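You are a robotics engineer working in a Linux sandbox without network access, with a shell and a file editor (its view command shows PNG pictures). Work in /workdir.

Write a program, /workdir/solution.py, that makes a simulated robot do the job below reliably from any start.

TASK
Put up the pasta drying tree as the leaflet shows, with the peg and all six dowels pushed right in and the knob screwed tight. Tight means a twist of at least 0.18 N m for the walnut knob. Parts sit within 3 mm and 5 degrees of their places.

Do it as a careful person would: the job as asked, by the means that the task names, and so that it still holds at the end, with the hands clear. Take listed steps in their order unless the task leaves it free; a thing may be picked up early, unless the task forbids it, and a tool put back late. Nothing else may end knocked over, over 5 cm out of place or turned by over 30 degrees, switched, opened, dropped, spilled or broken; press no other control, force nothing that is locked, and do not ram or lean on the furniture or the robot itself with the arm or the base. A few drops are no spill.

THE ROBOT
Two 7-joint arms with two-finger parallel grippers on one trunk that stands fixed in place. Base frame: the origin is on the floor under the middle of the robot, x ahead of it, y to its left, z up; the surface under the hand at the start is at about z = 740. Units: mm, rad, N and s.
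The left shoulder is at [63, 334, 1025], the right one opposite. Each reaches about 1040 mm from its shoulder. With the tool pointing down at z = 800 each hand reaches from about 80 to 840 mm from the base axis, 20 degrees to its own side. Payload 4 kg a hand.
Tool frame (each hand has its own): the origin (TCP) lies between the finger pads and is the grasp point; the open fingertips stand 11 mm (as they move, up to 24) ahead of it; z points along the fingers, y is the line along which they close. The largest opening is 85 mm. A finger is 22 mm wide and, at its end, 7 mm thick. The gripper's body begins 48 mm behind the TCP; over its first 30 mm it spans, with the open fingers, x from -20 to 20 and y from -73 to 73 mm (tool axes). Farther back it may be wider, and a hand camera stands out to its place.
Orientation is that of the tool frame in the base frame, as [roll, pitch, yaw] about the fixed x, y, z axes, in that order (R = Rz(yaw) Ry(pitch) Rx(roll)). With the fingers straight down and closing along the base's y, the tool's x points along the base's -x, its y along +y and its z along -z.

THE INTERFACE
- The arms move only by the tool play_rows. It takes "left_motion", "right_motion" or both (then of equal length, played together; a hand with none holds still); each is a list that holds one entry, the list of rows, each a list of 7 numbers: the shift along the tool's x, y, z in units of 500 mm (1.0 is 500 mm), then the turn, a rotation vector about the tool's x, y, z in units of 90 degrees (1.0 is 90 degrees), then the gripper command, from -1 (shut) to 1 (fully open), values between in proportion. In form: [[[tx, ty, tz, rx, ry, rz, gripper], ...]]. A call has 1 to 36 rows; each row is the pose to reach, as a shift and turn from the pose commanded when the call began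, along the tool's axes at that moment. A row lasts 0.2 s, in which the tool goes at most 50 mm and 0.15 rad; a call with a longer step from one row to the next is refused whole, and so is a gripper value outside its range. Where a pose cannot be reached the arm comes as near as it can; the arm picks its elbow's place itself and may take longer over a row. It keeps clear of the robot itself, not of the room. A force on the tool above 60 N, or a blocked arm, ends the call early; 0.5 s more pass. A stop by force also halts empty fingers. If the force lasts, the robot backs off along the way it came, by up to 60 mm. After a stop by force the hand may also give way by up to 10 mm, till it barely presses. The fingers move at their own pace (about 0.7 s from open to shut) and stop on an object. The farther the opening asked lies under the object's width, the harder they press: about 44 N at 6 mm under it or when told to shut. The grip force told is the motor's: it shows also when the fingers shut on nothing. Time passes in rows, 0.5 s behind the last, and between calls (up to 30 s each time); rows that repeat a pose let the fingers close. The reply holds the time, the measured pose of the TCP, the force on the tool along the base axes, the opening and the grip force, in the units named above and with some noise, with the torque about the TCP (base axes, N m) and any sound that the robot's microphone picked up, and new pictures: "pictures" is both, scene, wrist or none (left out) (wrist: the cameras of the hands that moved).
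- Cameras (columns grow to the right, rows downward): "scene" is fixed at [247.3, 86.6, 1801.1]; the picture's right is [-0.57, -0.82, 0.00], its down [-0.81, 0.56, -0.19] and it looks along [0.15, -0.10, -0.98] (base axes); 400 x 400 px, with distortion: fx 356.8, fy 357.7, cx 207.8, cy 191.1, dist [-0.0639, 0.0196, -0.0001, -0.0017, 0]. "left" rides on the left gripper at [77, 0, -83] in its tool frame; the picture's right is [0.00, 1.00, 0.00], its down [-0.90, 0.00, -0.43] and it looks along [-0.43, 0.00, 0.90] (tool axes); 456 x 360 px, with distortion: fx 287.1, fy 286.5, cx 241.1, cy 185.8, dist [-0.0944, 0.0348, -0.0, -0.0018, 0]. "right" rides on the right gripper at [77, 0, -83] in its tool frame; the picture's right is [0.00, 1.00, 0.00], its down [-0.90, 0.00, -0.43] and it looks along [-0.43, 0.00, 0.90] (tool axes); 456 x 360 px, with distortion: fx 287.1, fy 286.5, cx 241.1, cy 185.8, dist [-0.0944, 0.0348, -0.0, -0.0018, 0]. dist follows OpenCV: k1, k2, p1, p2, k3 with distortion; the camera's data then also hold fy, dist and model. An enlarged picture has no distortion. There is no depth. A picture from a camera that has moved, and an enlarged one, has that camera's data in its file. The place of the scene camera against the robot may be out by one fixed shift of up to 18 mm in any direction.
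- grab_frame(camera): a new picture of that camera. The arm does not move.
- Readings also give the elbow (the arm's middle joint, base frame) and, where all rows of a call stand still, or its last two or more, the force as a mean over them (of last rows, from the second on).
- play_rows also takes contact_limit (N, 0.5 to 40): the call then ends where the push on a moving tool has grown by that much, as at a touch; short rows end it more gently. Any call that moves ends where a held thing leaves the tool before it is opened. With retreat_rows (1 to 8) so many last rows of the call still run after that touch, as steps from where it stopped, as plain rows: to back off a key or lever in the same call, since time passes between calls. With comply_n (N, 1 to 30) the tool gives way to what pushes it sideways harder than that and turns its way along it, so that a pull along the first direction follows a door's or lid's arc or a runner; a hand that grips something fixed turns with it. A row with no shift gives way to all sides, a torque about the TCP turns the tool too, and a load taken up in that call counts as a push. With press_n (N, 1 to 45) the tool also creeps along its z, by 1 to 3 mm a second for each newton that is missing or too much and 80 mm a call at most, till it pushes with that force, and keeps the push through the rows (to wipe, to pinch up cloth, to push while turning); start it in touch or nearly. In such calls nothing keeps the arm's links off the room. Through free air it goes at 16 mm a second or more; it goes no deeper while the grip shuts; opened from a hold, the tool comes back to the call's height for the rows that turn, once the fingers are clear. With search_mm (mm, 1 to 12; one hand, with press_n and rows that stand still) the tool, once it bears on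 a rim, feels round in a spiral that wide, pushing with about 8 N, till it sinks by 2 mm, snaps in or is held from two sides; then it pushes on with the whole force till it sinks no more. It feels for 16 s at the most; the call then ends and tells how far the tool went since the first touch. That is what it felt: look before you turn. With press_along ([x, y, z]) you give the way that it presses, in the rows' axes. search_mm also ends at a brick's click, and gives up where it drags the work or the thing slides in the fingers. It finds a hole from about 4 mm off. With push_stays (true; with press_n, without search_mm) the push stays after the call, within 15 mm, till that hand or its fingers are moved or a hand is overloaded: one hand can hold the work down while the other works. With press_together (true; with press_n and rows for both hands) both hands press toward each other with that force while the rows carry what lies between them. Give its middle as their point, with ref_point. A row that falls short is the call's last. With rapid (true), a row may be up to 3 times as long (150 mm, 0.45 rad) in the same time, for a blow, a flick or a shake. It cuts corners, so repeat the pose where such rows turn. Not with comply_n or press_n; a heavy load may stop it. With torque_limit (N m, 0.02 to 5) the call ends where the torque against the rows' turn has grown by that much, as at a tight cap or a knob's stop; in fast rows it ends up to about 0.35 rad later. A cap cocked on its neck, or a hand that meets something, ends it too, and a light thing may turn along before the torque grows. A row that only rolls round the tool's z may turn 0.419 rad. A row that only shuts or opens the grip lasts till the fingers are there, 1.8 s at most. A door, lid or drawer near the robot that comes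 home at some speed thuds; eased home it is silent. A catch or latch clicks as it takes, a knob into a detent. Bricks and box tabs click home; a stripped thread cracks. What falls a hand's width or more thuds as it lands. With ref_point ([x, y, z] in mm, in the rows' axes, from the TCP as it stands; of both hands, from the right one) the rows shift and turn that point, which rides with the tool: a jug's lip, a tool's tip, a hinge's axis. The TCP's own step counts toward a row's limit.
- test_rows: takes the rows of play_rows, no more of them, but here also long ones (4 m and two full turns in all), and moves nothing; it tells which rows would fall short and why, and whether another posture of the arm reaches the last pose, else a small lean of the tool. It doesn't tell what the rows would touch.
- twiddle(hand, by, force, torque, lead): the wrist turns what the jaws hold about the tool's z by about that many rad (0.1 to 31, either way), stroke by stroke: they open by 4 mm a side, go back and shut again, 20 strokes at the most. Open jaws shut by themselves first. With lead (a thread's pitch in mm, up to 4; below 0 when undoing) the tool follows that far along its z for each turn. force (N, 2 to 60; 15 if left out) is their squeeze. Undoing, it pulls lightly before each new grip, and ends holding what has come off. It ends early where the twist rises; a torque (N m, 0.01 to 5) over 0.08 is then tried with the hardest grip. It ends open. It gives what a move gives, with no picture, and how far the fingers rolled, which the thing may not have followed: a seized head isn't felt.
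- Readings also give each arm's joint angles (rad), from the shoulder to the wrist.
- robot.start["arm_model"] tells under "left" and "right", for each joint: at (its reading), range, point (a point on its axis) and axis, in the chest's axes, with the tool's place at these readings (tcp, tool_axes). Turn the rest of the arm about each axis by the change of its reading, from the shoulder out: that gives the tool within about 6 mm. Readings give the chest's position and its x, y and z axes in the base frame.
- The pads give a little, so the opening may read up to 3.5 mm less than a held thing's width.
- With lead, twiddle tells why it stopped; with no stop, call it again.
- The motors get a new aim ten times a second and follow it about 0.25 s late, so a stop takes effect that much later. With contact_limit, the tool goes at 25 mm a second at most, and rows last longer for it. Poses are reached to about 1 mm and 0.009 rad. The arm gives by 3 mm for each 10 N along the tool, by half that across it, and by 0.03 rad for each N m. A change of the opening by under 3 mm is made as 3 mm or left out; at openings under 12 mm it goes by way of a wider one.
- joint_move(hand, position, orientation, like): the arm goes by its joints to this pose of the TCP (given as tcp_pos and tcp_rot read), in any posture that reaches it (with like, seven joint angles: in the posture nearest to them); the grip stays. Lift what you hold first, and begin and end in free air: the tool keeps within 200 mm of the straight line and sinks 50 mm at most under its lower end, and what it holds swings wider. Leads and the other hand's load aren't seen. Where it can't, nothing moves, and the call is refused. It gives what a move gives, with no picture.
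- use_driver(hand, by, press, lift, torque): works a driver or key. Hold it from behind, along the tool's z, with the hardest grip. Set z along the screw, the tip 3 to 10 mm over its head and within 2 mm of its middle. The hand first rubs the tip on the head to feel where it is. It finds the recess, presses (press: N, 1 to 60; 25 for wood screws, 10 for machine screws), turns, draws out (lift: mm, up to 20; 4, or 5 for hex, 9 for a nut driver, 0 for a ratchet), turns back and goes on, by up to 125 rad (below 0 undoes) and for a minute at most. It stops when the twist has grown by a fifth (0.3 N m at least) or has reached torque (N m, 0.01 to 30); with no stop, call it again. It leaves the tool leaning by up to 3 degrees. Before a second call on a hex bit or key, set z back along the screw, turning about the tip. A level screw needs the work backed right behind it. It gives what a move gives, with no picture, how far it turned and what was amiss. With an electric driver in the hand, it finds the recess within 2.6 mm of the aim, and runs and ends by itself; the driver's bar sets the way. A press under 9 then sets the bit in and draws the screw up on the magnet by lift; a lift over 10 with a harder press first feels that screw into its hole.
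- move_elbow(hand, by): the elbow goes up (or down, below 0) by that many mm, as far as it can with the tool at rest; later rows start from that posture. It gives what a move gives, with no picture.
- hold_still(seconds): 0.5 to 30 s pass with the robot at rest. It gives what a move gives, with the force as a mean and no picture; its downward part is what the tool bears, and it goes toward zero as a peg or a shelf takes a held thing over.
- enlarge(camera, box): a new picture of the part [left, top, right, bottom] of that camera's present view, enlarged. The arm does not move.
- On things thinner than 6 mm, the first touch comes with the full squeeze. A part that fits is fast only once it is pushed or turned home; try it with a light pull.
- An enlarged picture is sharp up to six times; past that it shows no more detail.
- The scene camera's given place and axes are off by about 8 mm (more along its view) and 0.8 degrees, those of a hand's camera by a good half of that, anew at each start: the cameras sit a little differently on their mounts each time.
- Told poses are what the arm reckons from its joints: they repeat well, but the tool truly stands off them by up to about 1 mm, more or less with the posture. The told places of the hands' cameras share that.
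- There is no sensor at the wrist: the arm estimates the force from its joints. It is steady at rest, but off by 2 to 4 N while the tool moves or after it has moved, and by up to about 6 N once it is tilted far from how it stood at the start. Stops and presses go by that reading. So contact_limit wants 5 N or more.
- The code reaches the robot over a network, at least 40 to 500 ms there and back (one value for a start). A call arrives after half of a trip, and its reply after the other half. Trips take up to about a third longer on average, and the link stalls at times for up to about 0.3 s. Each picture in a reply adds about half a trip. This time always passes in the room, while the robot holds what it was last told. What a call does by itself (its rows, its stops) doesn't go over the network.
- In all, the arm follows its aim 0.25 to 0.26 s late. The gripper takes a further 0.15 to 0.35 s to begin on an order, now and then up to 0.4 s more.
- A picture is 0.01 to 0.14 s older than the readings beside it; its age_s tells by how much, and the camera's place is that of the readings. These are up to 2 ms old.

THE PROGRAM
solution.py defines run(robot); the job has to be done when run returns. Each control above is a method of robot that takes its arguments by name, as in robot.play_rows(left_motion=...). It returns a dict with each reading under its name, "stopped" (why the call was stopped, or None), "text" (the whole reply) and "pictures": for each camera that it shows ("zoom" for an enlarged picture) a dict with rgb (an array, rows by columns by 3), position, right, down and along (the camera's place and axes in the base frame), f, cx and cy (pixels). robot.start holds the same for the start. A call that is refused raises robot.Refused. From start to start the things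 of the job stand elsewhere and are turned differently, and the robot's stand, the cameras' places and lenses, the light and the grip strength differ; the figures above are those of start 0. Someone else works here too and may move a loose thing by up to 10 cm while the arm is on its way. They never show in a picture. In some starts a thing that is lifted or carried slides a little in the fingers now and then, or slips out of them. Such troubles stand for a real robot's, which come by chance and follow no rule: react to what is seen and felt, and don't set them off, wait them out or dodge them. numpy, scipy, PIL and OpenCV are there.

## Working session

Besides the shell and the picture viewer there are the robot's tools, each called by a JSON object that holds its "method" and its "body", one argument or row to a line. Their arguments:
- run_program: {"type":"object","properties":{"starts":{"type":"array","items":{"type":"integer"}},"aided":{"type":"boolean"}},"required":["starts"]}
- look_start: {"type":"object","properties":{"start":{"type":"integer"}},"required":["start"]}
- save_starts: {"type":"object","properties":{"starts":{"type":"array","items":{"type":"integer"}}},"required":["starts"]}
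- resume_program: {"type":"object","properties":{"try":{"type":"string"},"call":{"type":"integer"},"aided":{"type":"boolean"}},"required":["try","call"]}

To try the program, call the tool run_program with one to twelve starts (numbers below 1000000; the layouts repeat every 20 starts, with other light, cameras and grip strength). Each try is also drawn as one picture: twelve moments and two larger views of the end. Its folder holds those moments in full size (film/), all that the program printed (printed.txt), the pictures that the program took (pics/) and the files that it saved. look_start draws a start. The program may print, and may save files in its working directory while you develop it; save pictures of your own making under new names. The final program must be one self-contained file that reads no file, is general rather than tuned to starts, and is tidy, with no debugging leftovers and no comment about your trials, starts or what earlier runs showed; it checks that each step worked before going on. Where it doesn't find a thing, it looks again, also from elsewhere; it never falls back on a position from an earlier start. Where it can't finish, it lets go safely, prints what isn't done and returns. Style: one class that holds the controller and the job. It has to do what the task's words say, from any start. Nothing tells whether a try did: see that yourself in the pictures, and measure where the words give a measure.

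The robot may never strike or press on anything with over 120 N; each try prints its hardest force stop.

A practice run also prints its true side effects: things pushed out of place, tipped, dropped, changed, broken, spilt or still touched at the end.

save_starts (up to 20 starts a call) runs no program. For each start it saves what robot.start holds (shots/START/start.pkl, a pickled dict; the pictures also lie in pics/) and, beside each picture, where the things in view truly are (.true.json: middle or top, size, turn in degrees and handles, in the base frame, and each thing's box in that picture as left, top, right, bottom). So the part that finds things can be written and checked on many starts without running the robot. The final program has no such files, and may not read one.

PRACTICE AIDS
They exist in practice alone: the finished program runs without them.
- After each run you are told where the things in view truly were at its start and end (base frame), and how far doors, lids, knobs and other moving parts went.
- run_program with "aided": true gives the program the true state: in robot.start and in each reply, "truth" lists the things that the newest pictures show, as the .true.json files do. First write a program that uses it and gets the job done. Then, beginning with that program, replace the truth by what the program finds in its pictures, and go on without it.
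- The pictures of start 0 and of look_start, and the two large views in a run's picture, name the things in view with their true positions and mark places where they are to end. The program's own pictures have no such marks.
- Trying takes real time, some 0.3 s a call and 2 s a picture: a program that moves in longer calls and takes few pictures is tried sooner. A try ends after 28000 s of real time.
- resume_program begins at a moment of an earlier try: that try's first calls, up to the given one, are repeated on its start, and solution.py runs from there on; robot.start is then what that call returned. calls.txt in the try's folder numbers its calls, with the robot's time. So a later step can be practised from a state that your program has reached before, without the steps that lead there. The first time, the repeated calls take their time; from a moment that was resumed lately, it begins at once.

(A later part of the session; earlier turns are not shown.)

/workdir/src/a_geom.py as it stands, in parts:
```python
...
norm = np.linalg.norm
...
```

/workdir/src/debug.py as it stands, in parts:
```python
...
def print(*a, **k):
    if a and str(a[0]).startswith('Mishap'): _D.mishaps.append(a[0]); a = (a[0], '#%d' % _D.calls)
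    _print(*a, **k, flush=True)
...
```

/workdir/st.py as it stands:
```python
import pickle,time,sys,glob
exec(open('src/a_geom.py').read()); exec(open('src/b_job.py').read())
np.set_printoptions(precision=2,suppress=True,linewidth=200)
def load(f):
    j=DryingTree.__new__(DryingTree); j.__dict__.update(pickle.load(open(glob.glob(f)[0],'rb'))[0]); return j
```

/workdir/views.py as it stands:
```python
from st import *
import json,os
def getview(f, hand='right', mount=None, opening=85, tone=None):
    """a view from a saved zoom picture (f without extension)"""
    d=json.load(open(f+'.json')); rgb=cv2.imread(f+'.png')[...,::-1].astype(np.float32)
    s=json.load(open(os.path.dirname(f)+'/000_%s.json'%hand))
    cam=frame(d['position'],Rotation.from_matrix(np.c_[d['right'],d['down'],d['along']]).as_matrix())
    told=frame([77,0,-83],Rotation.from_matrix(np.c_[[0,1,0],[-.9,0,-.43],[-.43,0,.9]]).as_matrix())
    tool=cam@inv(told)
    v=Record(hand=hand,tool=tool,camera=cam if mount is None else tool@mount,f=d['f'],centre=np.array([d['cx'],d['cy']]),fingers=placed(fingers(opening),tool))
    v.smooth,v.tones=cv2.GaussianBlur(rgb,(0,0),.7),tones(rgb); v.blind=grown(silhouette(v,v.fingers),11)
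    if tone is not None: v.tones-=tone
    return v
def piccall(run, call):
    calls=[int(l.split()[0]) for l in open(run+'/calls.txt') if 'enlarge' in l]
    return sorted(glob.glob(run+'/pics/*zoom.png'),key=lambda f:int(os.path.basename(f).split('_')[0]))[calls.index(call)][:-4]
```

```bash
cd /workdir && ls runs/042_start64 | head -20; ls runs/042_start64/pics | tail -5; cat sc.py | head -40; cat fd.py | head -30; cat dry.py
```

```text
calls.txt
film
film.png
pics
printed.txt
solution.py
532_zoom.png
539_zoom.json
539_zoom.png
550_zoom.json
550_zoom.png
import re,sys,glob,collections,numpy as np
S=collections.defaultdict(list)
for f in sorted(glob.glob(sys.argv[1]+'/log.txt')):
    stack=[]; best={}
    for l in open(f):
        d=(len(l)-len(l.lstrip()))//2; t=l.strip(); stack=stack[:d]
        m=re.match(r'> (\w+)\(',t)
        if m: stack.append(m.group(1))
        m=re.match(r'fit #(\d+) (\w+).* (True|False) score ([\d.]+)',t)
        if m:
            k=(stack[-1] if stack else '',m.group(2),m.group(1)); best[k]=max(best.get(k,0),float(m.group(4)))
    for (c,n,call),s in best.items(): S[c,n].append((s,f.split('/')[1][9:]+'#'+call))
for k,v in sorted(S.items()):
    v.sort(); a=np.array([x[0] for x in v]); print(k,len(a),'med %.2f'%np.median(a),' '.join('%.2f(%s)'%x for x in v[:5]))
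import re,sys,glob
for f in sorted(glob.glob(sys.argv[1]+'/log.txt')):
    out=[]; prev=''
    for l in open(f):
        t=l.strip()
        if t.startswith('> start_dowel'): out.append('|')
        if t.startswith('depth dowel') and prev.startswith('fit') and 'dowel' in prev: out.append(t.split()[-1])
        if t.startswith('squeeze ') and int(t.split()[1])>7: mx=t.split()[1]
        if t.startswith('squeeze 1 '): out.append('F'+mx)
        if t.startswith('Mishap'): out.append('!')
        prev=t
    print(f.split('/')[1][9:],' '.join(out))
"""kinematic dry run on true layouts"""
from st import *
import json,re,io,contextlib
def layout(s):
    T={}
    for f in glob.glob(f'shots/{s}/pics/*true.json'):
        for t in json.load(open(f))['things']: T[(t['name'],tuple(t['centre']))]=t
    return list(T.values())
class Fake:
    class Refused(Exception): pass
    def __init__(r,s):
        r.start=pickle.load(open(f'shots/{s}/start.pkl','rb')); r.r={k:v for k,v in r.start.items() if k!='pictures'}; r.width={'left':0,'right':0}; r.notes=[]; r.n=0; r.cost=0
    def put(r,h,T,q):
        r.r=dict(r.r); r.r[h+'_tcp_pos']=T[:3,3].tolist(); r.r[h+'_tcp_rot']=Rotation.from_matrix(T[:3,:3]).as_euler('xyz').tolist(); r.r[h+'_joint angles']=list(q); r.r['stopped']=None; r.r[h+'_gripper_force']=39
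    def joint_move(r,hand,position,orientation,like):
        r.n+=1; r.put(hand,frame(position,Rotation.from_euler('xyz',orientation).as_matrix()),like); return r.r
    def play_rows(r,**a):
        r.n+=1
        for h in SIDE:
            if h+'_motion' in a:
                row=np.array(a[h+'_motion'][0][-1]); T=r.job.tool(h)@twist(row[:6]*([500]*3+[np.pi/2]*3)); q=r.job.joints(h)
                opts=[j for sw in range(-15,80,5) for j,e in inverse(h,T,sw) if (abs(j)<JOINT_RANGE).all()]
                if not opts: r.notes.append(f'{h} unreachable {T[:3,3].round()}')
                else:
                    q2=min(opts,key=lambda j:norm(j-q))
                    if abs(q2-q).max()>1.3: r.notes.append(f'{h} jump {abs(q2-q).max():.1f} at {T[:3,3].round()}')
                    q=q2
                r.put(h,T,q); r.r[h+'_opening']=max((row[6]+1)*42.5,r.width[h] if row[6]==-1 else 0)
        return r.r
    def twiddle(r,**a): r.r=dict(r.r,stopped='torque asked',right_opening=38); return r.r
class Dry(DryingTree):
    def look(s,hand,points=None): s.robot.n+=2; return Record(hand=hand,tool=s.tool(hand))
    def refit(s,*a,**k): return 1
    def study(s,*a): return set()
    def measure(s,*a): return True
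    def coloured(s,*a): return True
    def find_tree(s): pass
    def search(s,hand,names,near=None):
        for k,v in enumerate(s.tour(hand,near) if names else []):
            if k: break
        for n in names:
            if n not in s.tree and n not in s.where: s.where[n]=s.truth[n]
    def calibrate(s,hand):
        n=0
        for heading, tilts in ((10, (15, 0)), (-70, (15, 0)), (-160, (-40, -25)), (-240, (5, -15, -30))):
            poses = [s.viewpoint(hand, s.middle("foot"), -heading * SIDE[hand], t, 240) for t in tilts]
            poses = [pose for pose in poses if s.burden(hand, [pose,shift(z=-15) @ pose], 85) < 2.5]
            if poses: s.travel(hand,poses[0]); n+=1
        if n<4: s.robot.notes.append(f'{hand} {n} views')
    def take(s,hand,name,hold):
        s.robot.width[hand]=hold.width; ok=super().take(hand,name,hold)
        if hold.toll: s.robot.notes.append(f'{name} toll')
        return ok
    def relay(s,hand,name,*a): s.robot.notes.append('relay '+name); super().relay(hand,name,*a)
    def hold_tree(s,hand,pose,width): s.robot.width[hand]=width; super().hold_tree(hand,pose,width)
    def push_by_end(s,j): s.robot.width['left']=0; super().push_by_end(j)
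    def squeeze(s,*a): return np.array([s.tool(h)[:3,3] for h in SIDE])
    def squeeze_in(s,*a): return True
    def dowel_depth(s,j):
        j.n=getattr(j,'n',0)+1; return 10 if j.n==1 and len(s.tree) in (6,11) else 19
    def routes(s,hand,pose):
        for r in super().routes(hand,pose):
            s.last=r; yield r
    def travel(s,hand,pose):
        q=s.joints(hand); s.last=None; sl=None
        r=next(s.routes(hand,pose),None)
        if r is not None:
            sl=s.slack(hand,[q]+[j for _,j in r])
            gr=s.room(hand,[s.arm_balls(hand,r[-1][1],s.opening(hand))])[0]
            if gr<4: s.robot.notes.append(f'{hand} goal room {gr:.0f} in {sys._getframe(1).f_code.co_name}')
            if sl<0: s.robot.notes.append(f'{hand} slack {sl:.0f} to {pose[:3,3].round()} ({len(s.tree)})')
        super().travel(hand,pose)
def make(s,flip,cls=Dry):
    r=Fake(s); j=cls(r); r.job=j; j.truth={}; k=0; rng=np.random.default_rng(s); leaf=None
    for t in layout(s):
        n=t['name'].split()[-1]; at=shift(*t['centre'][:2],TABLE); y=t['yaw']
        if n=='foot': j.truth[n]=at@turn('z',y+90)
        if n in('head','knob'): j.truth[n]=at@turn('z',y+30)
        if n=='post': j.truth[n]=at@turn('z',y+180*(flip&1))@PARTS['post'].lies[0]
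        if n=='peg': j.truth[n]=at@turn('z',y+90+180*(flip>>1))@PARTS['peg'].lies[0]
        if n=='rest':
            j.truth[n]=at@turn('z',y+90)
            for k in range(6): j.truth[f'dowel {k+1}']=j.truth[n]@shift(0,34*k-85,16)@PARTS['dowel'].lies[0]
        if n=='leaflet': leaf=at@turn('z',y+90)
    leaf=shift(850,0,TABLE) if leaf is None else leaf
    edge=moved(leaf,[(-96,y,0) for y in range(-210,211,12)])
    j.backdrop=cKDTree([(x+.45*h,y,TABLE+h) for x,y,_ in edge for h in range(0,290,12)])
    return j
if __name__=='__main__':
    for a in sys.argv[2:]:
        t=time.time(); j=make(int(a),int(sys.argv[1])); o=io.StringIO()
        with contextlib.redirect_stdout(o): j.work()
        print(a,'%.0fs'%(time.time()-t),j.robot.n,j.where['foot'][:2,3].round(),' | '.join(dict.fromkeys(o.getvalue().strip().split('\n'))),list(dict.fromkeys(j.robot.notes)),flush=True)
```

```bash
cd /workdir && sed -n 260,572p src/a_geom.py
```

```text
           block((-20.5, -7, -60), (20.5, 7, 7), shift(0, y + 7.6, tip - 44) @ turn("x", -lean)),
           block((-14.5, y + 20, -75), (14.5, 56 + y / 2, tip - 45))]
    return one + placed(one, turn("z", 180))


def hand_balls(opening):
    """Balls (x, y, z, radius) round the hand, in the tool frame."""
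    y, tip = opening / 2, fingertip(opening)
    half = [(x, y + 4, tip - z, 5.5) for x in (-6, 6) for z in (5.5, 14)]
    half += [(x, y + 7.5, tip - z, 8) for x in (-6, 6) for z in (23, 34)]
    half += [(x, y + 8, tip - 46, 10) for x in (-11, 11)]
    half += [(0, y + 21, tip - 53, 15), (0, 42 + y / 4, -56, 19), (0, 20, -68, 22), (60, 25, -145, 27)]
    middle = [(0, 0, z, 42) for z in range(-115, -290, -32)]
    middle += [(-40, 0, -88, 21), (-40, 0, -108, 21), (85, 0, -95, 24), (55, 0, -112, 15)]
    return np.vstack([half, np.array(half) * [1, -1, 1, 1], middle])


def ball_chain(a, b, radius):
    count = int(norm(np.subtract(b, a)) / radius) + 2
    return np.c_[np.linspace(a, b, count), np.full(count, float(radius))]


# ---------------------------------------------------------------- pictures

WIDTH, HEIGHT = 456, 360
RAY_STEPS = np.r_[0.0, 0.3 * 1.25 ** np.arange(20), np.arange(26, 190, 5)]


def pixels(view, points):
    local = moved(inv(view.camera), points)
    return local[..., :2] / np.maximum(local[..., 2:], 5) * view.f + view.centre


def on_level(view, uv, z):
    """Where the rays through these pixels meet the level z."""
    flat = (np.asarray(uv, float) - view.centre) / view.f
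    rays = np.concatenate([flat, np.ones_like(flat[..., :1])], -1) @ view.camera[:3, :3].T
    return view.camera[:3, 3] + rays * (z - view.camera[2, 3]) / np.minimum(rays[..., 2:], -0.05)


def silhouette(view, shape):
    mask = np.zeros((HEIGHT, WIDTH), np.uint8)
    for body in shape:
        if not body.hole:
            uv = np.clip(pixels(view, corners(body, 24).reshape(-1, 3)), -5000, 5000)
            cv2.fillConvexPoly(mask, cv2.convexHull(uv.round().astype(np.int32)), 1)
    return mask


def drawn(view, shape):
    """The mask of a placed shape in a picture, but for what the fingers hide."""
    return (silhouette(view, shape) > 0) & ~view.blind


def grown(mask, size):
    return cv2.dilate(mask.astype(np.uint8), cv2.getStructuringElement(cv2.MORPH_ELLIPSE, (size, size))) > 0


def tones(rgb):
    """Redness, yellowness and lightness of each pixel, on a log scale."""
    log = np.log(cv2.GaussianBlur(rgb.astype(np.float32), (0, 0), 1.0) + 6)
    return np.dstack([log[..., 0] - log[..., 1], log[..., 1] - log[..., 2], log[..., 1]])


def material(view, name, strictness=0):
    """The mask of a material in a picture, told by its colour against that of the table."""
    red, yellow, light = np.moveaxis(view.tones, 2, 0)
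    if name == "walnut":
        mask = (red > 0.07 + 0.025 * strictness) & (yellow < 0.6 * red) & (light < 0.4)
    elif name == "marble":
        mask = (light > 0.42 + 0.1 * strictness) & (red < 0.13) & (yellow < 0.17)
    elif name == "table":
        mask = (abs(red) < 0.07) & (abs(yellow) < 0.09) & (light < 0.42)
    else:
        mask = (red > 0.11) & (yellow > 0.17) & (yellow > 0.6 * red)
        if name == "beech":
            mask &= light - 3 * red > -0.6 + 0.17 * strictness
    return mask & ~view.blind


def blobs(view, mask, level):
    """The patches of a mask, with their holes filled, measured as if they lay at this level."""
    mask = cv2.morphologyEx(mask.astype(np.uint8), cv2.MORPH_OPEN, np.ones((2, 2), np.uint8), anchor=(0, 0))
    mask = cv2.morphologyEx(mask, cv2.MORPH_CLOSE, np.ones((3, 3), np.uint8))
    rim = grown(np.pad(view.blind[1:-1, 1:-1], 1, constant_values=True), 5)
    found = []
    for contour in cv2.findContours(mask, cv2.RETR_EXTERNAL, cv2.CHAIN_APPROX_NONE)[0]:
        if len(contour) >= 16:
            uv = contour[:, 0]
            edge = on_level(view, uv, level)[:, :2].astype(np.float32)
            m = cv2.moments(edge)
            if m["m00"] > 120:
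                size = cv2.minAreaRect(edge)[1]
                patch = cv2.drawContours(np.zeros_like(mask), [contour], 0, 1, -1) > 0
                found.append(Record(middle=np.array([m["m10"] / m["m00"], m["m01"] / m["m00"], level]),
                                    heading=np.degrees(np.arctan2(2 * m["mu11"], m["mu20"] - m["mu02"]) / 2),
                                    length=max(size), width=min(size), uv=uv, edge=edge, patch=patch,
                                    whole=not rim[uv[:, 1], uv[:, 0]].any()))
    return found


def strands(view, mask, level):
    """The patches of a mask, where those of dowels that touch or cross are told apart."""
    found = []
    for blob in blobs(view, mask, level):
        if blob.width < 16 or not 130 < blob.length < 400:
            found.append(blob)
            continue
        first, last = np.nonzero(np.triu(abs(cdist(blob.edge, blob.edge) - 150) < 9))
        lines = np.linspace(blob.uv[first], blob.uv[last], 40).round().astype(int)
        radius = 5 * view.f / moved(inv(view.camera), blob.middle)[2]
        depth = np.minimum(cv2.distanceTransform((mask & blob.patch).astype(np.uint8), cv2.DIST_L2, 5), radius)
        while len(first):
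            values = depth[lines[..., 1], lines[..., 0]] / radius
            best = values.mean(0).argmax()
            if values[:, best].mean() < 0.55:
                break
            patch = cv2.line(np.zeros(mask.shape, np.uint8), *lines[[1, -2], best].tolist(), 1, round(2 * radius))
            found += blobs(view, patch, level)
            depth[patch > 0] = 0
    return found


def lumps(view, mask, level):
    """The patches of a mask, and the pieces of those that show a round part with another beside it."""
    found = []
    for blob in blobs(view, mask, level):
        found.append(blob)
        _, radius, _, centre = cv2.minMaxLoc(cv2.distanceTransform(blob.patch.astype(np.uint8), cv2.DIST_L2, 5))
        core = cv2.circle(np.zeros(mask.shape, np.uint8), centre, round(1.2 * radius), 1, -1) > 0
        beside = [piece for piece in blobs(view, blob.patch & ~core, level) if piece.patch.sum() > 0.6 * radius ** 2]
        if beside and radius > 13 * view.f / moved(inv(view.camera), blob.middle)[2]:
            found += beside + blobs(view, blob.patch & core, level)
    return found


def disc(view, mask, level, radius):
    """The middle of the disc at this level that the mask fills best, with the least of it round about."""
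    x, y = np.mgrid[150:900:4, -600:600:4]
    uv = pixels(view, np.dstack([x, y, 0 * x + level])).astype(np.float32)
    plan = cv2.remap(mask.astype(np.float32), uv[..., 0], uv[..., 1], cv2.INTER_NEAREST)
    out = 4 * np.hypot(*np.mgrid[-30:31, -30:31]) - radius
    best = cv2.filter2D(plan, -1, (out < 0) - 1.5 * ((out > 4) & (out < 36))).argmax()
    return np.array([x.flat[best], y.flat[best], level])


def edge_peaks(view, uv, normals, reach):
    """Offsets along the normals, and strengths (0 to 1), of the colour edges near these pixels."""
    offsets = np.arange(-reach - 2, reach + 2.01, 0.5)
    tangents = normals[:, ::-1] * [1, -1]
    grid = (uv[:, None, None] + normals[:, None, None] * offsets[:, None, None]
            + tangents[:, None, None] * np.array([-2, 0, 2])[:, None]).reshape(len(uv), -1, 2).astype(np.float32)
    colours = cv2.remap(view.smooth, grid[..., 0], grid[..., 1], cv2.INTER_CUBIC, borderMode=cv2.BORDER_REPLICATE)
    colours = colours.reshape(len(uv), len(offsets), 3, 3).mean(2)
    slope = norm(colours[:, 2:] - colours[:, :-2], axis=2)
    before, here, after = slope[:, :-2], slope[:, 1:-1], slope[:, 2:]
    strength = np.where((here > before) & (here >= after), here, 0)
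    place = offsets[2:-2] + 0.25 * (before - after) / np.minimum(before - 2 * here + after, -1e-6)
    best = np.argsort(-strength, 1)[:, :3 + int(reach / 5)]
    strength = np.take_along_axis(strength, best, 1)
    return np.take_along_axis(place, best, 1), strength ** 2 / (strength ** 2 + 16)


def seen_edges(view, shape, others):
    """The visible edge points of a placed shape, their pixels and their normals in the picture."""
    eye = view.camera[:3, 3]
    depth = norm(extent(shape) - eye, axis=1).mean()
    points, directions = outline(shape, view.camera, 4 * depth / view.f)
    uv = pixels(view, points)
    keep = ((uv > 5) & (uv < [WIDTH - 6, HEIGHT - 6])).all(1)
    for blocker in [shape, view.fingers, *others]:
        rays = (eye - points[keep]) / norm(eye - points[keep], axis=1)[:, None]
        keep[keep] = ~inside(blocker, points[keep, None] + rays[:, None] * RAY_STEPS[:, None]).any(1)
    tangents = pixels(view, points[keep] + 0.1 * directions[keep]) - uv[keep]
    return points[keep], uv[keep], tangents[:, ::-1] * [1, -1] / (norm(tangents, axis=1)[:, None] + 1e-9)


def fit(shape, views, start, spread, pivot, others=()):
    """Refines the pose of a shape from its edges. spread gives the doubt in the start pose, as shifts and
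    turns in the frame pivot. The score is the share of the model's visible edges that the pictures confirm;
    it is low too if they fail to confirm the few edges that fix the shape along its axis."""
    spread, x = np.array(spread, float), np.zeros(6)
    draws = np.random.default_rng(0).normal(size=(400, 6)) * np.linspace(0, 1.3, 400)[:, None]

    def change(x):
        return pivot @ twist(x * spread) @ inv(pivot)

    def matches(delta, blur):
        error = offset - (delta @ slopes.T)[..., None]
        return strength * np.exp(-0.5 * (error / blur) ** 2)

    def settle(delta, blurs):
        for blur in blurs:
            weights = matches(delta, blur)
            rows, best = np.arange(len(weights)), weights.argmax(1)
            weighted = slopes.T * weights[rows, best] / (8 * blur ** 2)
            delta = np.linalg.solve(weighted @ slopes + np.eye(6), weighted @ offset[rows, best] - x)
        return delta

    for stage in range(3):
        slopes, samples = [], []
        for view in views:
            points, uv, normals = seen_edges(view, placed(shape, change(x) @ start), others)
            if len(points):
                nudged = [pixels(view, moved(change(x + 1e-3 * d) @ inv(change(x)), points)) for d in np.eye(6)]
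                slopes.append(1e3 * ((np.array(nudged) - uv) * normals).sum(2).T)
                samples.append((view, uv, normals))
        if sum(map(len, slopes)) < 20:
            return Record(pose=start, score=0.0, support=-1e3)
        slopes = np.vstack(slopes)
        reach = np.clip(2.5 * np.percentile(norm(slopes, axis=1), 80), 5, 60) if stage == 0 else 5
        offset, strength = (np.vstack(a) for a in zip(*[edge_peaks(*s, reach) for s in samples]))
        if stage == 0:
            order = np.argsort(-matches(draws, reach / 8).max(2).sum(1))[:6]
            tries = [settle(d, np.geomspace(max(reach / 6, 1.5), 1, 14)) for d in draws[order]]
            delta = max(tries, key=lambda d: matches(d, 1.0).max(1).sum() - 2 * d @ d)
        else:
            delta = settle(np.zeros(6), np.geomspace(2.0 / stage, 0.7, 10))
        x = x + delta
    agreement = matches(delta, 0.8).max(1)
    endwise = (slopes[:, :3] / spread[:3] @ pivot[:3, :3].T @ start[:3, 2]) ** 2
    score = min(agreement.mean(), 0.15 + (agreement @ endwise + 1) / (endwise.sum() + 1))
    return Record(pose=change(x) @ start, score=score, support=(score - 0.4) * len(agreement))


def centroid(mask):
    m = cv2.moments(mask.astype(np.uint8))
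    return np.array([m["m10"], m["m01"]]) / max(m["m00"], 1)


def guesses(view, blob, part, lies, floor):
    """The ways that a part could lie on a floor to make this patch, with their overlaps, the best first."""
    found, middle = [], centroid(blob.patch)
    for lie in lies:
        level = floor + moved(lie, part.middle)[2]
        spot = on_level(view, middle, level)
        for heading in part.headings:
            pose = shift(*spot[:2], floor) @ turn("z", blob.heading + heading) @ lie
            pose = frame(spot - on_level(view, centroid(drawn(view, placed(part.shape, pose))), level)) @ pose
            mask = drawn(view, placed(part.shape, pose))
            found.append(Record(pose=pose, overlap=(mask & blob.patch).sum() / (mask | blob.patch).sum()))
    return sorted(found, key=lambda guess: -guess.overlap)


# ---------------------------------------------------------------- the parts

TABLE = 740.0
FLIP = turn("x", 180)
SIXTHS = [turn("z", 60 * k) for k in range(6)]
HALVES = SIXTHS[::3]
SLIDES = [shift(z=z) for z in (0, -5, 5, -10, 10, -15, 15)]


def grip(at, heading, tilt, width, beyond, toll=0):
    """The tool's pose on a part, with the fingertips standing `beyond` past the origin of `at`.
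    A grip with a toll is taken only where the others are awkward."""
    return Record(pose=at @ facing(heading, tilt) @ shift(z=beyond - fingertip(width)), width=width, toll=toll)


def prod(point, heading, tilt, opening):
    """The tool's pose that sets the foremost edge of the leaning fingertips on a point."""
    return grip(frame(point), heading, tilt, opening, 0).pose @ shift(x=11 * np.sign(tilt))


def part(shape, colour, middle, length, width, lies, headings, grips=(), spare=(), lead=EYE, depth=0.0, twins=(EYE,),
         doubles=(EYE,)):
    """length and width bound its patch in a picture. lies are the pitches and rolls at which it comes to rest:
    the first is the usual one, the others follow a fall; headings are those worth trying. grips suit its joint,
    spare ones only move it. lead is the frame of the end that goes in first, and depth how far it goes in.
    twins are turns that leave it as it is, and doubles are moves that change its picture but little."""
    cloud = surface(shape, 5.0)
    skin = cloud[np.unique((cloud // 14).astype(int), axis=0, return_index=True)[1]]
    lies = [turn("y", pitch) @ turn("z", roll) @ shift(z=-middle) for pitch, roll in lies]
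    return Record(shape=shape, colour=colour, middle=np.array([0, 0, middle]), length=length, width=width,
                  lies=[shift(z=-moved(lie, extent(shape))[:, 2].min()) @ lie for lie in lies], headings=headings,
                  grips=grips, spare=[*grips, *spare], lead=lead, depth=depth, twins=twins, doubles=doubles,
                  cloud=cKDTree(cloud), skin=skin)


SIDEWAYS = inv(ACROSS)
EITHER_WAY, ANY_WAY = (0, 180), range(0, 360, 25)
PARTS = {
    "foot": part(FOOT, "marble", 26, (145, 195), (135, 185), [(0, 0)], [0],
                 [grip(s @ shift(z=44), 90, 0, 31, 0) for s in SIXTHS]),
    "post": part(POST, "beech", 114, (185, 260), (16, 45), [(90, 0), (82, 0), (98, 0)], EITHER_WAY,
                 [grip(s @ shift(z=95) @ SIDEWAYS, 0, tilt, 25.4, 2.4, toll)
                  for s in SIXTHS for tilt, toll in ((-45, 0), (-33, 2), (-54, 4), (-20, 4))],
                 [grip(s @ shift(z=z) @ SIDEWAYS, heading, tilt, 25.4, 4, abs(z - 105) / 20)
                  for s in SIXTHS for z in (105, 55, 155) for heading in EITHER_WAY for tilt in (0, -25)], FLIP, 40,
                 doubles=[end @ slide @ s for end in (EYE, shift(z=190) @ FLIP)
                          for slide in SLIDES for s in SIXTHS[:3]]),
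    "peg": part(PEG, "walnut", 9, (40, 85), (12, 36), [(90, 0), (65, 0), (115, 0)], EITHER_WAY,
                [grip(SIDEWAYS @ shift(-11, 0, -1), 0, 30, 16, 0)],
                [grip(SIDEWAYS @ shift(x=x), heading, tilt, width, beyond, toll)
                 for x, width, toll in ((-9, 16, 0), (28, 6.5, 4)) for heading in EITHER_WAY
                 for tilt, beyond in ((0, 5), (-25, 1.5), (25, 1.5))], shift(z=40), 40),
    "head": part(HEAD, "walnut", 13, (58, 100), (50, 85), [(0, 0), (90, 0), (22, 0), (22, 20), (22, 40)], ANY_WAY,
                 [grip(shift(z=6), 90, 0, 58, 0)],
                 [grip(shift(z=13), 90, -30, 58, 3.5, 1),
                  *(grip(shift(z=13), 0, tilt, 67, 3.5, 3) for tilt in (-90, -45, 0, 45, 90))],
                 FLIP, 25.5, [s @ flip for s in SIXTHS for flip in (EYE, shift(z=26) @ FLIP)],
                 [turn("z", angle) for angle in (0, 15, 30, 45)]),
    "knob": part(KNOB, "walnut", 14, (25, 55), (22, 42), [(0, 0), (90, 0), (135, 0), (180, 0)], ANY_WAY,
                 [grip(shift(z=6), 0, 0, 30, 0)],
                 [grip(shift(z=15), 0, tilt, 30, 5.5, 1) for tilt in range(-165, 181, 15)], FLIP, 12, SIXTHS),
    "dowel": part(DOWEL, "beech", 0, (130, 175), (5, 19), [(90, 0), (82, 0), (98, 0)], [0],
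                  [grip(SIDEWAYS @ shift(x=-x), 180, -tilt, 10, beyond, toll)
                   for x, tilt, beyond, toll in ((19, 40, 8.5, 0), (21, 35, 8.5, 0), (21, 28, -1, 5))],
                  [grip(SIDEWAYS @ shift(x=x), 0, tilt, 10, beyond, abs(x) / 30)
                   for x in (0, -35, 35, -66, 66) for tilt, beyond in ((0, 3.5), (-14, 1.5), (-28, -1), (-42, -3))],
                  shift(z=75), 19, [EYE, FLIP], SLIDES),
    "rest": part(REST, "wood", 10, (190, 245), (105, 185), [(0, 0)], [90]),
}
```

```bash
cd /workdir && sed -n 255,275p runs/042_start60/calls.txt | cut -c1-330; echo; sed -n 748,770p runs/042_start54/calls.txt | cut -c1-330; cat runs/042_start60/printed.txt | head
```

```text
255 804.8 s hold_still
256 805.2 s enlarge
257 807.1 s play_rows
258 808.5 s hold_still
259 808.9 s enlarge
260 810.8 s play_rows
261 813.0 s joint_move
262 814.4 s joint_move
263 817.8 s play_rows
264 819.9 s play_rows
265 821.9 s play_rows
266 824.0 s play_rows
267 826.1 s play_rows
268 827.3 s play_rows
269 829.1 s play_rows
270 831.3 s joint_move
271 832.7 s hold_still
272 833.0 s enlarge
273 835.4 s play_rows
274 839.8 s play_rows
275 841.6 s play_rows

748 1745.9 s enlarge
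749 1747.8 s play_rows
750 1748.8 s hold_still
751 1748.9 s enlarge
752 1750.4 s play_rows
753 1751.5 s hold_still
754 1751.5 s enlarge
755 1753.2 s play_rows
756 1754.9 s joint_move
757 1756.0 s joint_move
758 1759.4 s play_rows
759 1761.1 s play_rows
760 1762.8 s play_rows
761 1764.7 s play_rows
762 1766.5 s play_rows
763 1767.4 s play_rows
764 1769.0 s play_rows
765 1770.7 s joint_move
766 1771.8 s hold_still
767 1771.8 s enlarge
768 1773.7 s play_rows
769 1777.6 s play_rows
770 1779.2 s play_rows
Mishap: the head is not where it was.
The tree is up.
```

```bash
cd /workdir && cat st.py; ls runs/040_start44/*.pkl; cat e12.py; cat rg.sh; cat v1.py; ls runs/041_start48/*.pkl
```

```text
import pickle,time,sys,glob
exec(open('src/a_geom.py').read()); exec(open('src/b_job.py').read())
np.set_printoptions(precision=2,suppress=True,linewidth=200)
def load(f):
    j=DryingTree.__new__(DryingTree); j.__dict__.update(pickle.load(open(glob.glob(f)[0],'rb'))[0]); return j
runs/040_start44/state_020_fit_foot.pkl
runs/040_start44/state_034_set_foot.pkl
runs/040_start44/state_072_fit_post.pkl
runs/040_start44/state_095_fit_peg.pkl
runs/040_start44/state_137_fit_head.pkl
runs/040_start44/state_160_fit_knob.pkl
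runs/040_start44/state_201_fit_dowel.pkl
runs/040_start44/state_278_fit_dowel.pkl
runs/040_start44/state_334_fit_dowel.pkl
runs/040_start44/state_411_fit_dowel.pkl
runs/040_start44/state_461_fit_dowel.pkl
runs/040_start44/state_534_fit_dowel.pkl
runs/040_start44/state_591_end.pkl
_sqi = DryingTree.squeeze_in
def _weak(self, joint, depth, force, limit):
    return _sqi(self, joint, depth, 9, 9) and False if limit < 40 else _sqi(self, joint, depth, force, limit)
DryingTree.squeeze_in = _weak
#!/bin/bash
# rg.sh run from to [all]: log between calls
awk -v a=$2 -v b=$3 '{ if (match($0, /#[0-9]+/)) n=substr($0,RSTART+1,RLENGTH-1)+0; if (n>=a && n<=b) print }' runs/$1/log.txt | if [ -z "$4" ]; then grep -v "^ *#[0-9]* [lr] play\|> travel\|> let_go"; else cat; fi | sed 's/^ *//; s/stopped in row [0-9]* ([a-z]* hand): //' | uniq | cut -c1-${W:-150}
from views import *
print(' '.join(piccall('runs/'+sys.argv[1],int(c))+'.png' for c in sys.argv[2:]))
runs/041_start48/state_020_fit_foot.pkl
runs/041_start48/state_034_set_foot.pkl
runs/041_start48/state_072_fit_post.pkl
runs/041_start48/state_095_fit_peg.pkl
runs/041_start48/state_141_fit_head.pkl
runs/041_start48/state_164_fit_knob.pkl
runs/041_start48/state_198_fit_dowel.pkl
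runs/041_start48/state_269_fit_dowel.pkl
runs/041_start48/state_343_fit_dowel.pkl
runs/041_start48/state_415_fit_dowel.pkl
runs/041_start48/state_490_fit_dowel.pkl
runs/041_start48/state_560_fit_dowel.pkl
runs/041_start48/state_635_end.pkl
```

```bash
cd /workdir && cat > hd.py <<'EOF'
import re,sys,glob,numpy as np
np.set_printoptions(precision=1,suppress=True)
num=lambda s:np.array([float(x) for x in re.findall(r'-?\d+\.?\d*',s)])
out={'push_by_end':[], 'start_dowel':[]}
for f in sorted(glob.glob(sys.argv[1]+'/log.txt')):
    L=[l.strip() for l in open(f)]
    R=None; mode=None
    for i,t in enumerate(L):
        m=re.match(r'#\d+ r play (\[.*?\])',t)
        if m: R=num(m.group(1))
        m=re.match(r'squeeze \d+ .* L (\[.*?\]) R (\[.*?\])',t)
        if m: R=num(m.group(2)); Lh=num(m.group(1))
        if t.startswith('> push_by_end'): mode='push_by_end'; R0=R
        if t.startswith('> start_dowel'): mode='start_dowel'; R0=R
        if t.startswith('> finish_dowel') and mode=='start_dowel': mode='start_dowel!'
        m=re.match(r'fit #(\d+) head (True|False) score ([\d.]+) at \[.*?\] moved (\[.*?\])',t)
        if m and mode in('push_by_end','start_dowel!'):
            way=(R-Lh)[:2]; way/=np.linalg.norm(way)
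            out[mode.strip('!')].append((f.split('/')[1]+'#'+m.group(1),m.group(2),(R-R0)[:2]@way,num(m.group(4))[:2]@way)); mode=None
for k,v in out.items():
    a=np.array([x[2:] for x in v if x[1]=='True'])
    print(k,len(v),'measured mean %.1f sd %.1f min %.1f max %.1f'%(a[:,1].mean(),a[:,1].std(),a[:,1].min(),a[:,1].max()),'| resid mean %.1f sd %.1f min %.1f max %.1f'%((a[:,1]-a[:,0]).mean(),(a[:,1]-a[:,0]).std(),(a[:,1]-a[:,0]).min(),(a[:,1]-a[:,0]).max()))
    for x in sorted(v,key=lambda x:x[2])[:6]+[x for x in v if x[1]=='False']: print('  ',x[0],x[1],'hand %.1f head %.1f'%x[2:])
EOF
python3 hd.py 'runs/0[34][0189]*'
```

```text
push_by_end 110 measured mean -1.9 sd 1.8 min -8.1 max 2.8 | resid mean -7.0 sd 64.7 min -498.7 max 5.3
   040_start49#271 True hand -12.8 head -8.1
   040_start49#303 False hand -8.2 head 0.0
   040_start49#287 True hand -7.0 head -5.8
   041_start49#342 True hand -6.9 head -2.5
   041_start52#461 True hand -6.1 head -1.5
   041_start49#551 True hand -6.0 head -4.4
   040_start49#303 False hand -8.2 head 0.0
start_dowel 171 measured mean -1.9 sd 1.8 min -5.3 max 0.4 | resid mean 0.1 sd 1.5 min -4.2 max 3.6
   039_start43#464 True hand -7.0 head -4.1
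   040_start53#242 True hand -6.7 head -5.3
   038_start25#497 True hand -6.6 head -4.6
   039_start34#433 True hand -6.6 head -3.6
   040_start47#424 True hand -6.5 head -5.0
   040_start52#310 True hand -6.4 head -4.3
```

```bash
cd /workdir && python3 - <<'EOF'
import sys
sys.argv=['x','runs/04[01]*']
exec(open('hd.py').read())
for k,v in out.items():
    a=np.array([x[2:] for x in v if x[1]=='True' and abs(x[2])<30])
    print(k,len(a),np.polyfit(a[:,0],a[:,1],1).round(2),'resid sd',(a[:,1]-np.polyval(np.polyfit(a[:,0],a[:,1],1),a[:,0])).std().round(2))
    print(sorted(map(tuple,a.round(1).tolist())))
EOF
./rg.sh 040_start49 255 304 all | cut -c1-200
```

```text
push_by_end 71 measured mean -2.2 sd 1.7 min -8.1 max 2.4 | resid mean -11.9 sd 80.3 min -498.7 max 5.1
   040_start49#271 True hand -12.8 head -8.1
   040_start49#303 False hand -8.2 head 0.0
   040_start49#287 True hand -7.0 head -5.8
   041_start49#342 True hand -6.9 head -2.5
   041_start52#461 True hand -6.1 head -1.5
   041_start49#551 True hand -6.0 head -4.4
   040_start49#303 False hand -8.2 head 0.0
start_dowel 96 measured mean -1.8 sd 1.8 min -5.3 max 0.4 | resid mean -0.1 sd 1.5 min -3.8 max 2.3
   040_start53#242 True hand -6.7 head -5.3
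   040_start47#424 True hand -6.5 head -5.0
   040_start52#310 True hand -6.4 head -4.3
   040_start51#350 True hand -6.3 head -4.6
   040_start45#518 True hand -6.3 head -5.1
   040_start33#792 True hand -6.2 head -4.7
push_by_end 68 [ 0.5 -0.1] resid sd 1.1
[(-12.8, -8.1), (-7.0, -5.8), (-6.9, -2.5), (-6.1, -1.5), (-6.0, -4.9), (-6.0, -4.4), (-5.9, -4.5), (-5.9, -4.5), (-5.8, -1.6), (-5.6, -1.4), (-5.5, -1.9), (-5.5, -0.5), (-5.3, -2.3), (-5.3, -0.2), (-5.2, -2.5), (-5.2, -0.6), (-5.1, -4.3), (-5.1, -2.4), (-5.1, -2.3), (-5.1, -2.0), (-5.0, -4.1), (-5.0, -3.1), (-5.0, -3.0), (-5.0, -1.9), (-5.0, -1.8), (-5.0, -0.8), (-4.9, -2.3), (-4.9, -2.1), (-4.9, -1.6), (-4.8, -3.8), (-4.7, -3.0), (-4.7, -2.2), (-4.6, -3.2), (-4.6, -3.0), (-4.6, -1.7), (-4.6, -1.6), (-4.5, -4.0), (-4.5, -3.5), (-4.5, -3.1), (-4.5, -3.0), (-4.5, -2.9), (-4.5, -2.5), (-4.5, -0.9), (-4.4, -3.1), (-4.2, -3.1), (-4.2, -2.8), (-4.2, -1.7), (-3.9, -3.3), (-3.8, -1.7), (-3.7, -2.6), (-3.6, -3.4), (-3.6, -2.2), (-3.1, -2.7), (-3.1, -2.7), (-3.1, -1.4), (-2.9, -2.0), (-2.6, -1.5), (-2.5, -2.6), (-2.0, -0.7), (-1.8, -2.7), (-1.8, -1.1), (-1.1, -1.3), (-0.9, 0.5), (-0.5, -0.1), (1.4, -0.3), (2.0, 1.8), (2.1, 2.4), (2.5, 0.9)]
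start_dowel 96 [ 0.6 -0.8] resid sd 0.87
[(-6.7, -5.3), (-6.5, -5.0), (-6.4, -4.3), (-6.3, -5.1), (-6.3, -4.6), (-6.2, -4.7), (-6.1, -4.5), (-5.8, -5.1), (-5.8, -3.9), (-5.7, -4.6), (-5.7, -3.3), (-5.5, -3.5), (-5.4, -3.6), (-5.3, -4.3), (-5.3, -4.0), (-5.1, -4.6), (-5.1, -3.9), (-5.1, -2.8), (-5.0, -4.1), (-4.8, -3.9), (-4.8, -3.8), (-4.8, -3.6), (-4.7, -4.6), (-4.5, -4.3), (-4.5, -3.0), (-4.2, -3.7), (-4.2, -3.6), (-4.1, -3.5), (-4.1, -2.7), (-4.0, -4.7), (-4.0, -3.3), (-3.9, -2.7), (-3.7, -3.9), (-3.2, -2.1), (-3.0, -1.6), (-2.2, -1.6), (-2.1, -1.9), (-2.0, -3.3), (-1.9, -0.3), (-1.8, 0.3), (-1.4, 0.0), (-1.3, -0.1), (-1.2, -0.5), (-1.1, -0.2), (-0.9, 0.1), (-0.9, 0.2), (-0.8, -0.3), (-0.7, 0.0), (-0.6, -1.0), (-0.6, -0.0), (-0.6, 0.1), (-0.4, -1.7), (-0.4, -0.9), (-0.4, -0.2), (-0.4, 0.2), (-0.2, -1.4), (-0.2, -1.0), (-0.2, -0.7), (-0.1, -0.3), (-0.1, 0.3), (0.0, -0.4), (0.1, -0.1), (0.2, -1.0), (0.2, -0.2), (0.2, 0.0), (0.3, 0.2), (0.4, -0.1), (0.4, 0.2), (0.6, -0.6), (0.6, 0.1), (0.7, -2.4), (0.7, -1.2), (0.7, -0.2), (0.8, 0.1), (0.9, -1.2), (1.0, -1.0), (1.0, -0.4), (1.0, -0.1), (1.1, -0.4), (1.1, -0.2), (1.1, 0.2), (1.2, -1.1), (1.2, -0.1), (1.3, -0.8), (1.4, -2.1), (1.4, -0.5), (1.4, -0.2), (1.5, -2.3), (1.5, -1.3), (1.5, -0.2), (1.5, 0.0), (1.5, 0.4), (1.6, -1.1), (1.6, 0.0), (2.0, 0.0), (2.5, -1.3)]
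fit #255 head True score 0.79 at [485.3  37.7 969.1] moved [-0.   0.7  0. ] rot [-0.1 -0.   0.7]
fit #255 dowel 1 True score 0.87 at [459.4 128.8 967.8] moved [-2.5  9.4 -1.3] rot [-1.1 -0.3 -0.2]
depth dowel 1 9.2
> push_by_end(..) #255
> dowel_end(..) #255
#256 l play [490.0, 193.5, 1018.4] F[-0.6, -1.2, -0.8] T[0.06, 0.1, 0.02] op 26.8/0 
#259 l play [402.3, 168.2, 1018.3] F[1.6, -1.6, -0.2] T[0.22, 0.42, -0.12] op 26.8/0 
fit #261 dowel 1 True score 0.95 at [459.3 128.8 968. ] moved [-0.1  0.1  0.2] rot [ 0.  0. -0.]
#262 l play [402.6, 168.5, 1018.4] F[1.7, -1.3, 0.2] T[0.21, 0.44, -0.13] op 0.0/29 
> travel(left, [428.2 237.8 981.4]) #262
#265 l play [433.5, 222.0, 981.6] F[0.8, -1.2, -0.9] T[0.14, 0.27, -0.14] op 0.0/26 {'contact_limit': 6.0} TOUCH
#266 l play [437.2, 205.5, 983.8] F[1.1, 0.0, -1.8] T[-0.07, 0.28, -0.08] op 0.0/29 {'press_n': 7.0, 'press_together': 1.0, 'ref_point': [0.0, 0.0, 0.
squeeze 7 span 217.1 L [437.2 205.5 983.8] R [496.8  -3.3 980.7] FL [ 1.1  0.  -1.8] FR [-0.5 -4.   1. ]
#267 l play [433.8, 220.1, 984.0] F[1.4, -2.5, -2.0] T[0.22, 0.19, -0.02] op 0.0/29 
#268 l play [433.1, 219.8, 983.7] F[2.0, -3.2, -0.4] T[0.48, 0.35, -0.08] op 25.9/0 
> travel(left, [ 443.6  182.7 1020.1]) #268
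fit #271 head True score 0.45 at [483.2  45.5 968.9] moved [-2.2  7.8 -0.2] rot [-0.   0.1 -0.5]
fit #271 dowel 1 True score 0.72 at [458.2 136.6 967.4] moved [ 0.2 -0.3 -0.3] rot [-0.1 -0.   0. ]
depth dowel 1 9.5
> push_by_end(..) #271
> dowel_end(..) #271
#272 l play [487.0, 195.0, 1019.6] F[0.3, -0.7, -1.0] T[0.0, 0.2, -0.07] op 25.9/0 
#275 l play [400.7, 170.5, 1020.8] F[3.1, -1.7, -0.8] T[0.41, 0.54, -0.35] op 25.9/0 
fit #277 dowel 1 True score 0.94 at [458.7 135.7 960.8] moved [ 0.6 -0.8 -6.6] rot [-5.4 -1.5 -0.2]
#278 l play [400.0, 170.1, 1020.9] F[2.5, -2.3, -1.3] T[0.3, 0.47, -0.25] op 0.0/29 
> travel(left, [429.  244.5 966.6]) #278
#281 l play [432.6, 231.5, 967.2] F[1.0, -0.2, -1.2] T[0.01, 0.34, -0.1] op 0.0/29 {'contact_limit': 6.0} TOUCH
#282 l play [435.4, 220.7, 984.1] F[2.4, -0.6, 0.4] T[0.13, 0.56, -0.26] op 0.0/29 {'press_n': 7.0, 'press_together': 1.0, 'ref_point': [0.0, 0.0, 0.0
squeeze 7 span 225.2 L [435.4 220.7 984.1] R [496.1   3.8 981.1] FL [ 2.4 -0.6  0.4] FR [-1.7 -3.2  0.5]
#283 l play [431.6, 234.2, 984.1] F[0.9, -3.6, -0.8] T[0.4, 0.21, 0.08] op 0.0/28 
#284 l play [431.9, 235.1, 984.3] F[2.3, -2.1, -0.6] T[0.3, 0.36, -0.06] op 25.9/0 
> travel(left, [ 442.9  190.9 1019.8]) #284
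fit #287 head True score 0.44 at [482.1  51.2 968.9] moved [-1.1  5.7 -0. ] rot [-0.   0.  -0.2]
fit #287 dowel 1 True score 0.73 at [458.  142.7 967.4] moved [-0.   1.1  6.7] rot [ 5.5  1.5 -0.3]
depth dowel 1 9.4
> push_by_end(..) #287
> dowel_end(..) #287
#288 l play [486.4, 202.5, 1019.8] F[0.9, -2.7, -0.6] T[0.13, 0.21, -0.02] op 25.9/0 
#291 l play [399.8, 179.1, 1019.7] F[3.1, -1.6, -0.1] T[0.31, 0.55, -0.26] op 25.9/0 
fit #293 dowel 1 True score 0.89 at [457.8 143.2 960.1] moved [-0.1  0.5 -7.3] rot [-6.6 -1.8  0.3]
#294 l play [400.0, 179.0, 1019.9] F[3.2, -1.7, -0.1] T[0.34, 0.56, -0.25] op 0.0/29 
> travel(left, [428.7 252.  964.3]) #294
#297 l play [432.4, 240.5, 964.4] F[2.3, -0.6, 0.6] T[0.26, 0.41, -0.21] op 0.0/29 {'contact_limit': 6.0} TOUCH
#298 l play [434.7, 228.4, 984.1] F[-0.3, -0.4, -1.3] T[-0.09, 0.21, 0.07] op 0.0/29 {'press_n': 7.0, 'press_together': 1.0, 'ref_point': [0.0, 0.0, 0
squeeze 7 span 224.6 L [434.7 228.4 984.1] R [494.8  12.  982.6] FL [-0.3 -0.4 -1.3] FR [ 0.  -4.2  3.4]
#299 l play [431.8, 242.5, 984.3] F[3.1, -1.4, -0.5] T[0.24, 0.45, -0.26] op 0.0/29 
#300 l play [431.5, 243.2, 984.2] F[2.3, -2.0, -0.3] T[0.35, 0.35, -0.22] op 25.9/0 
> travel(left, [ 442.5  196.8 1019.8]) #300
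fit #303 head False score 0.36 at [482.1  51.2 968.9] moved [0. 0. 0.] rot [ 0. -0. -0.]
!! the head is not where it was
Mishap: the head is not where it was. #303
> take_stock() #303
> free_hands() #303
#304 r play [494.7, 10.0, 980.4] F[-2.7, -2.9, -3.1] T[0.14, -0.01, 0.28] op 31.7/1 
```

```bash
cd /workdir && cat views.py; cat t40.py | head -50; ls runs/040_start49/*.pkl; ls runs/040_start49/pics | head -5; cat runs/040_start49/pics/$(ls runs/040_start49/pics | grep json | tail -1)
```

```text
from st import *
import json,os
def getview(f, hand='right', mount=None, opening=85, tone=None):
    """a view from a saved zoom picture (f without extension)"""
    d=json.load(open(f+'.json')); rgb=cv2.imread(f+'.png')[...,::-1].astype(np.float32)
    s=json.load(open(os.path.dirname(f)+'/000_%s.json'%hand))
    cam=frame(d['position'],Rotation.from_matrix(np.c_[d['right'],d['down'],d['along']]).as_matrix())
    told=frame([77,0,-83],Rotation.from_matrix(np.c_[[0,1,0],[-.9,0,-.43],[-.43,0,.9]]).as_matrix())
    tool=cam@inv(told)
    v=Record(hand=hand,tool=tool,camera=cam if mount is None else tool@mount,f=d['f'],centre=np.array([d['cx'],d['cy']]),fingers=placed(fingers(opening),tool))
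    v.smooth,v.tones=cv2.GaussianBlur(rgb,(0,0),.7),tones(rgb); v.blind=grown(silhouette(v,v.fingers),11)
    if tone is not None: v.tones-=tone
    return v
def piccall(run, call):
    calls=[int(l.split()[0]) for l in open(run+'/calls.txt') if 'enlarge' in l]
    return sorted(glob.glob(run+'/pics/*zoom.png'),key=lambda f:int(os.path.basename(f).split('_')[0]))[calls.index(call)][:-4]
from st import *
def torques(hand,q,F):
    angle, axes, points = q * JOINT_SIGNS[hand], np.eye(3), [shoulder(hand)]; ax=[]
    for k, length in enumerate((UPPER_ARM, FOREARM, HAND)):
        ax.append((axes[:,2],points[-1])); axes = axes @ rotation((0, 0, angle[2 * k]))
        ax.append((axes[:,1],points[-1])); axes = axes @ rotation((0, angle[2 * k + 1], 0))
        points.append(points[-1] + length * axes[:, 2])
    tip=points[3]+25*axes[:,2]
    return np.array([a@np.cross(tip-p,F) for a,p in ax])/1000
for s in (53,49,45,48,35,51,46,52,47,44,50):
    f=sorted(glob.glob(f'runs/040_start{s}/state_*fit_dowel.pkl'))[1]
    j=load(f); face=j.face(); 
    j.move_tree(frame(j.middle('foot'))@turn('z',j.askew(face))@frame(-j.middle('foot')))
    hole=j.where['head']@face; way=hole[:3,2]; end=hole[:3,3]-140*way
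    j.reading=dict(j.reading); T=PARK['right']; j.reading['right_tcp_pos']=T[:3,3]; j.reading['right_tcp_rot']=Rotation.from_matrix(T[:3,:3]).as_euler('xyz'); j.reading['right_joint angles']=j.posture('right',T).joints
    out=[]
    for t in (25,35,45,55,62):
        P=prod(end,bearing(-way),-t,0); p=j.posture('left',P)
        if not p: out.append(f'{t}: none'); continue
        tq=torques('left',p.joints,-way)
        out.append(f'{t}: b{j.burden("left",[frame(-15*way)@P],0,j.tree):.1f} q5 {p.joints[4]:.1f} q6 {p.joints[5]:.2f} t {abs(tq[4]):.2f} {abs(tq[5]):.2f}')
    print(s,j.middle('foot')[:2].round(),' | '.join(out))
print('right')
for s in (53,49,45,48,35,51,46,52,47,44,50):
    f=sorted(glob.glob(f'runs/040_start{s}/state_*fit_dowel.pkl'))[-1]
    j=load(f); face=j.face(); 
    j.move_tree(frame(j.middle('foot'))@turn('z',j.askew(face))@frame(-j.middle('foot')))
    j.reading=dict(j.reading); T=PARK['left']; j.reading['left_tcp_pos']=T[:3,3]; j.reading['left_tcp_rot']=Rotation.from_matrix(T[:3,:3]).as_euler('xyz'); j.reading['left_joint angles']=j.posture('left',T).joints
    far=j.where['head']@face@shift(z=62); way=far[:3,2]; out=[]
    for t in (35,45,50,55):
        P=prod(far[:3,3],bearing(way),-t,15); p=j.posture('right',shift(z=55)@P); p=p and j.posture('right',P,p.joints)
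        if not p: out.append(f'{t}: none'); continue
        tq=torques('right',p.joints,way)
        out.append(f'{t}: c{p.cost:.1f} room {j.room("right",[j.arm_balls("right",p.joints,15,P)],["head"])[0]:.0f} q5 {p.joints[4]:.1f} q6 {p.joints[5]:.2f} t {abs(tq[4]):.2f} {abs(tq[5]):.2f}')
    print(s,j.middle('foot')[:2].round(),' | '.join(out))
runs/040_start49/state_020_fit_foot.pkl
runs/040_start49/state_034_set_foot.pkl
runs/040_start49/state_072_fit_post.pkl
runs/040_start49/state_099_fit_peg.pkl
runs/040_start49/state_157_fit_head.pkl
runs/040_start49/state_180_fit_knob.pkl
runs/040_start49/state_208_fit_dowel.pkl
runs/040_start49/state_357_fit_dowel.pkl
runs/040_start49/state_449_fit_dowel.pkl
runs/040_start49/state_483_fit_dowel.pkl
runs/040_start49/state_534_fit_dowel.pkl
runs/040_start49/state_586_fit_dowel.pkl
runs/040_start49/state_658_fit_dowel.pkl
runs/040_start49/state_730_fit_dowel.pkl
runs/040_start49/state_786_end.pkl
000_left.json
000_left.png
000_right.json
000_right.png
000_scene.json
{"position": [443.6, 168.2, 1130.5], "right": [-0.9638, -0.2667, -0.0048], "down": [-0.2624, 0.9514, -0.1615], "along": [0.0477, -0.1544, -0.9869], "f": 300.5, "cx": 224.4, "cy": 208.1, "age_s": 0.027}
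```

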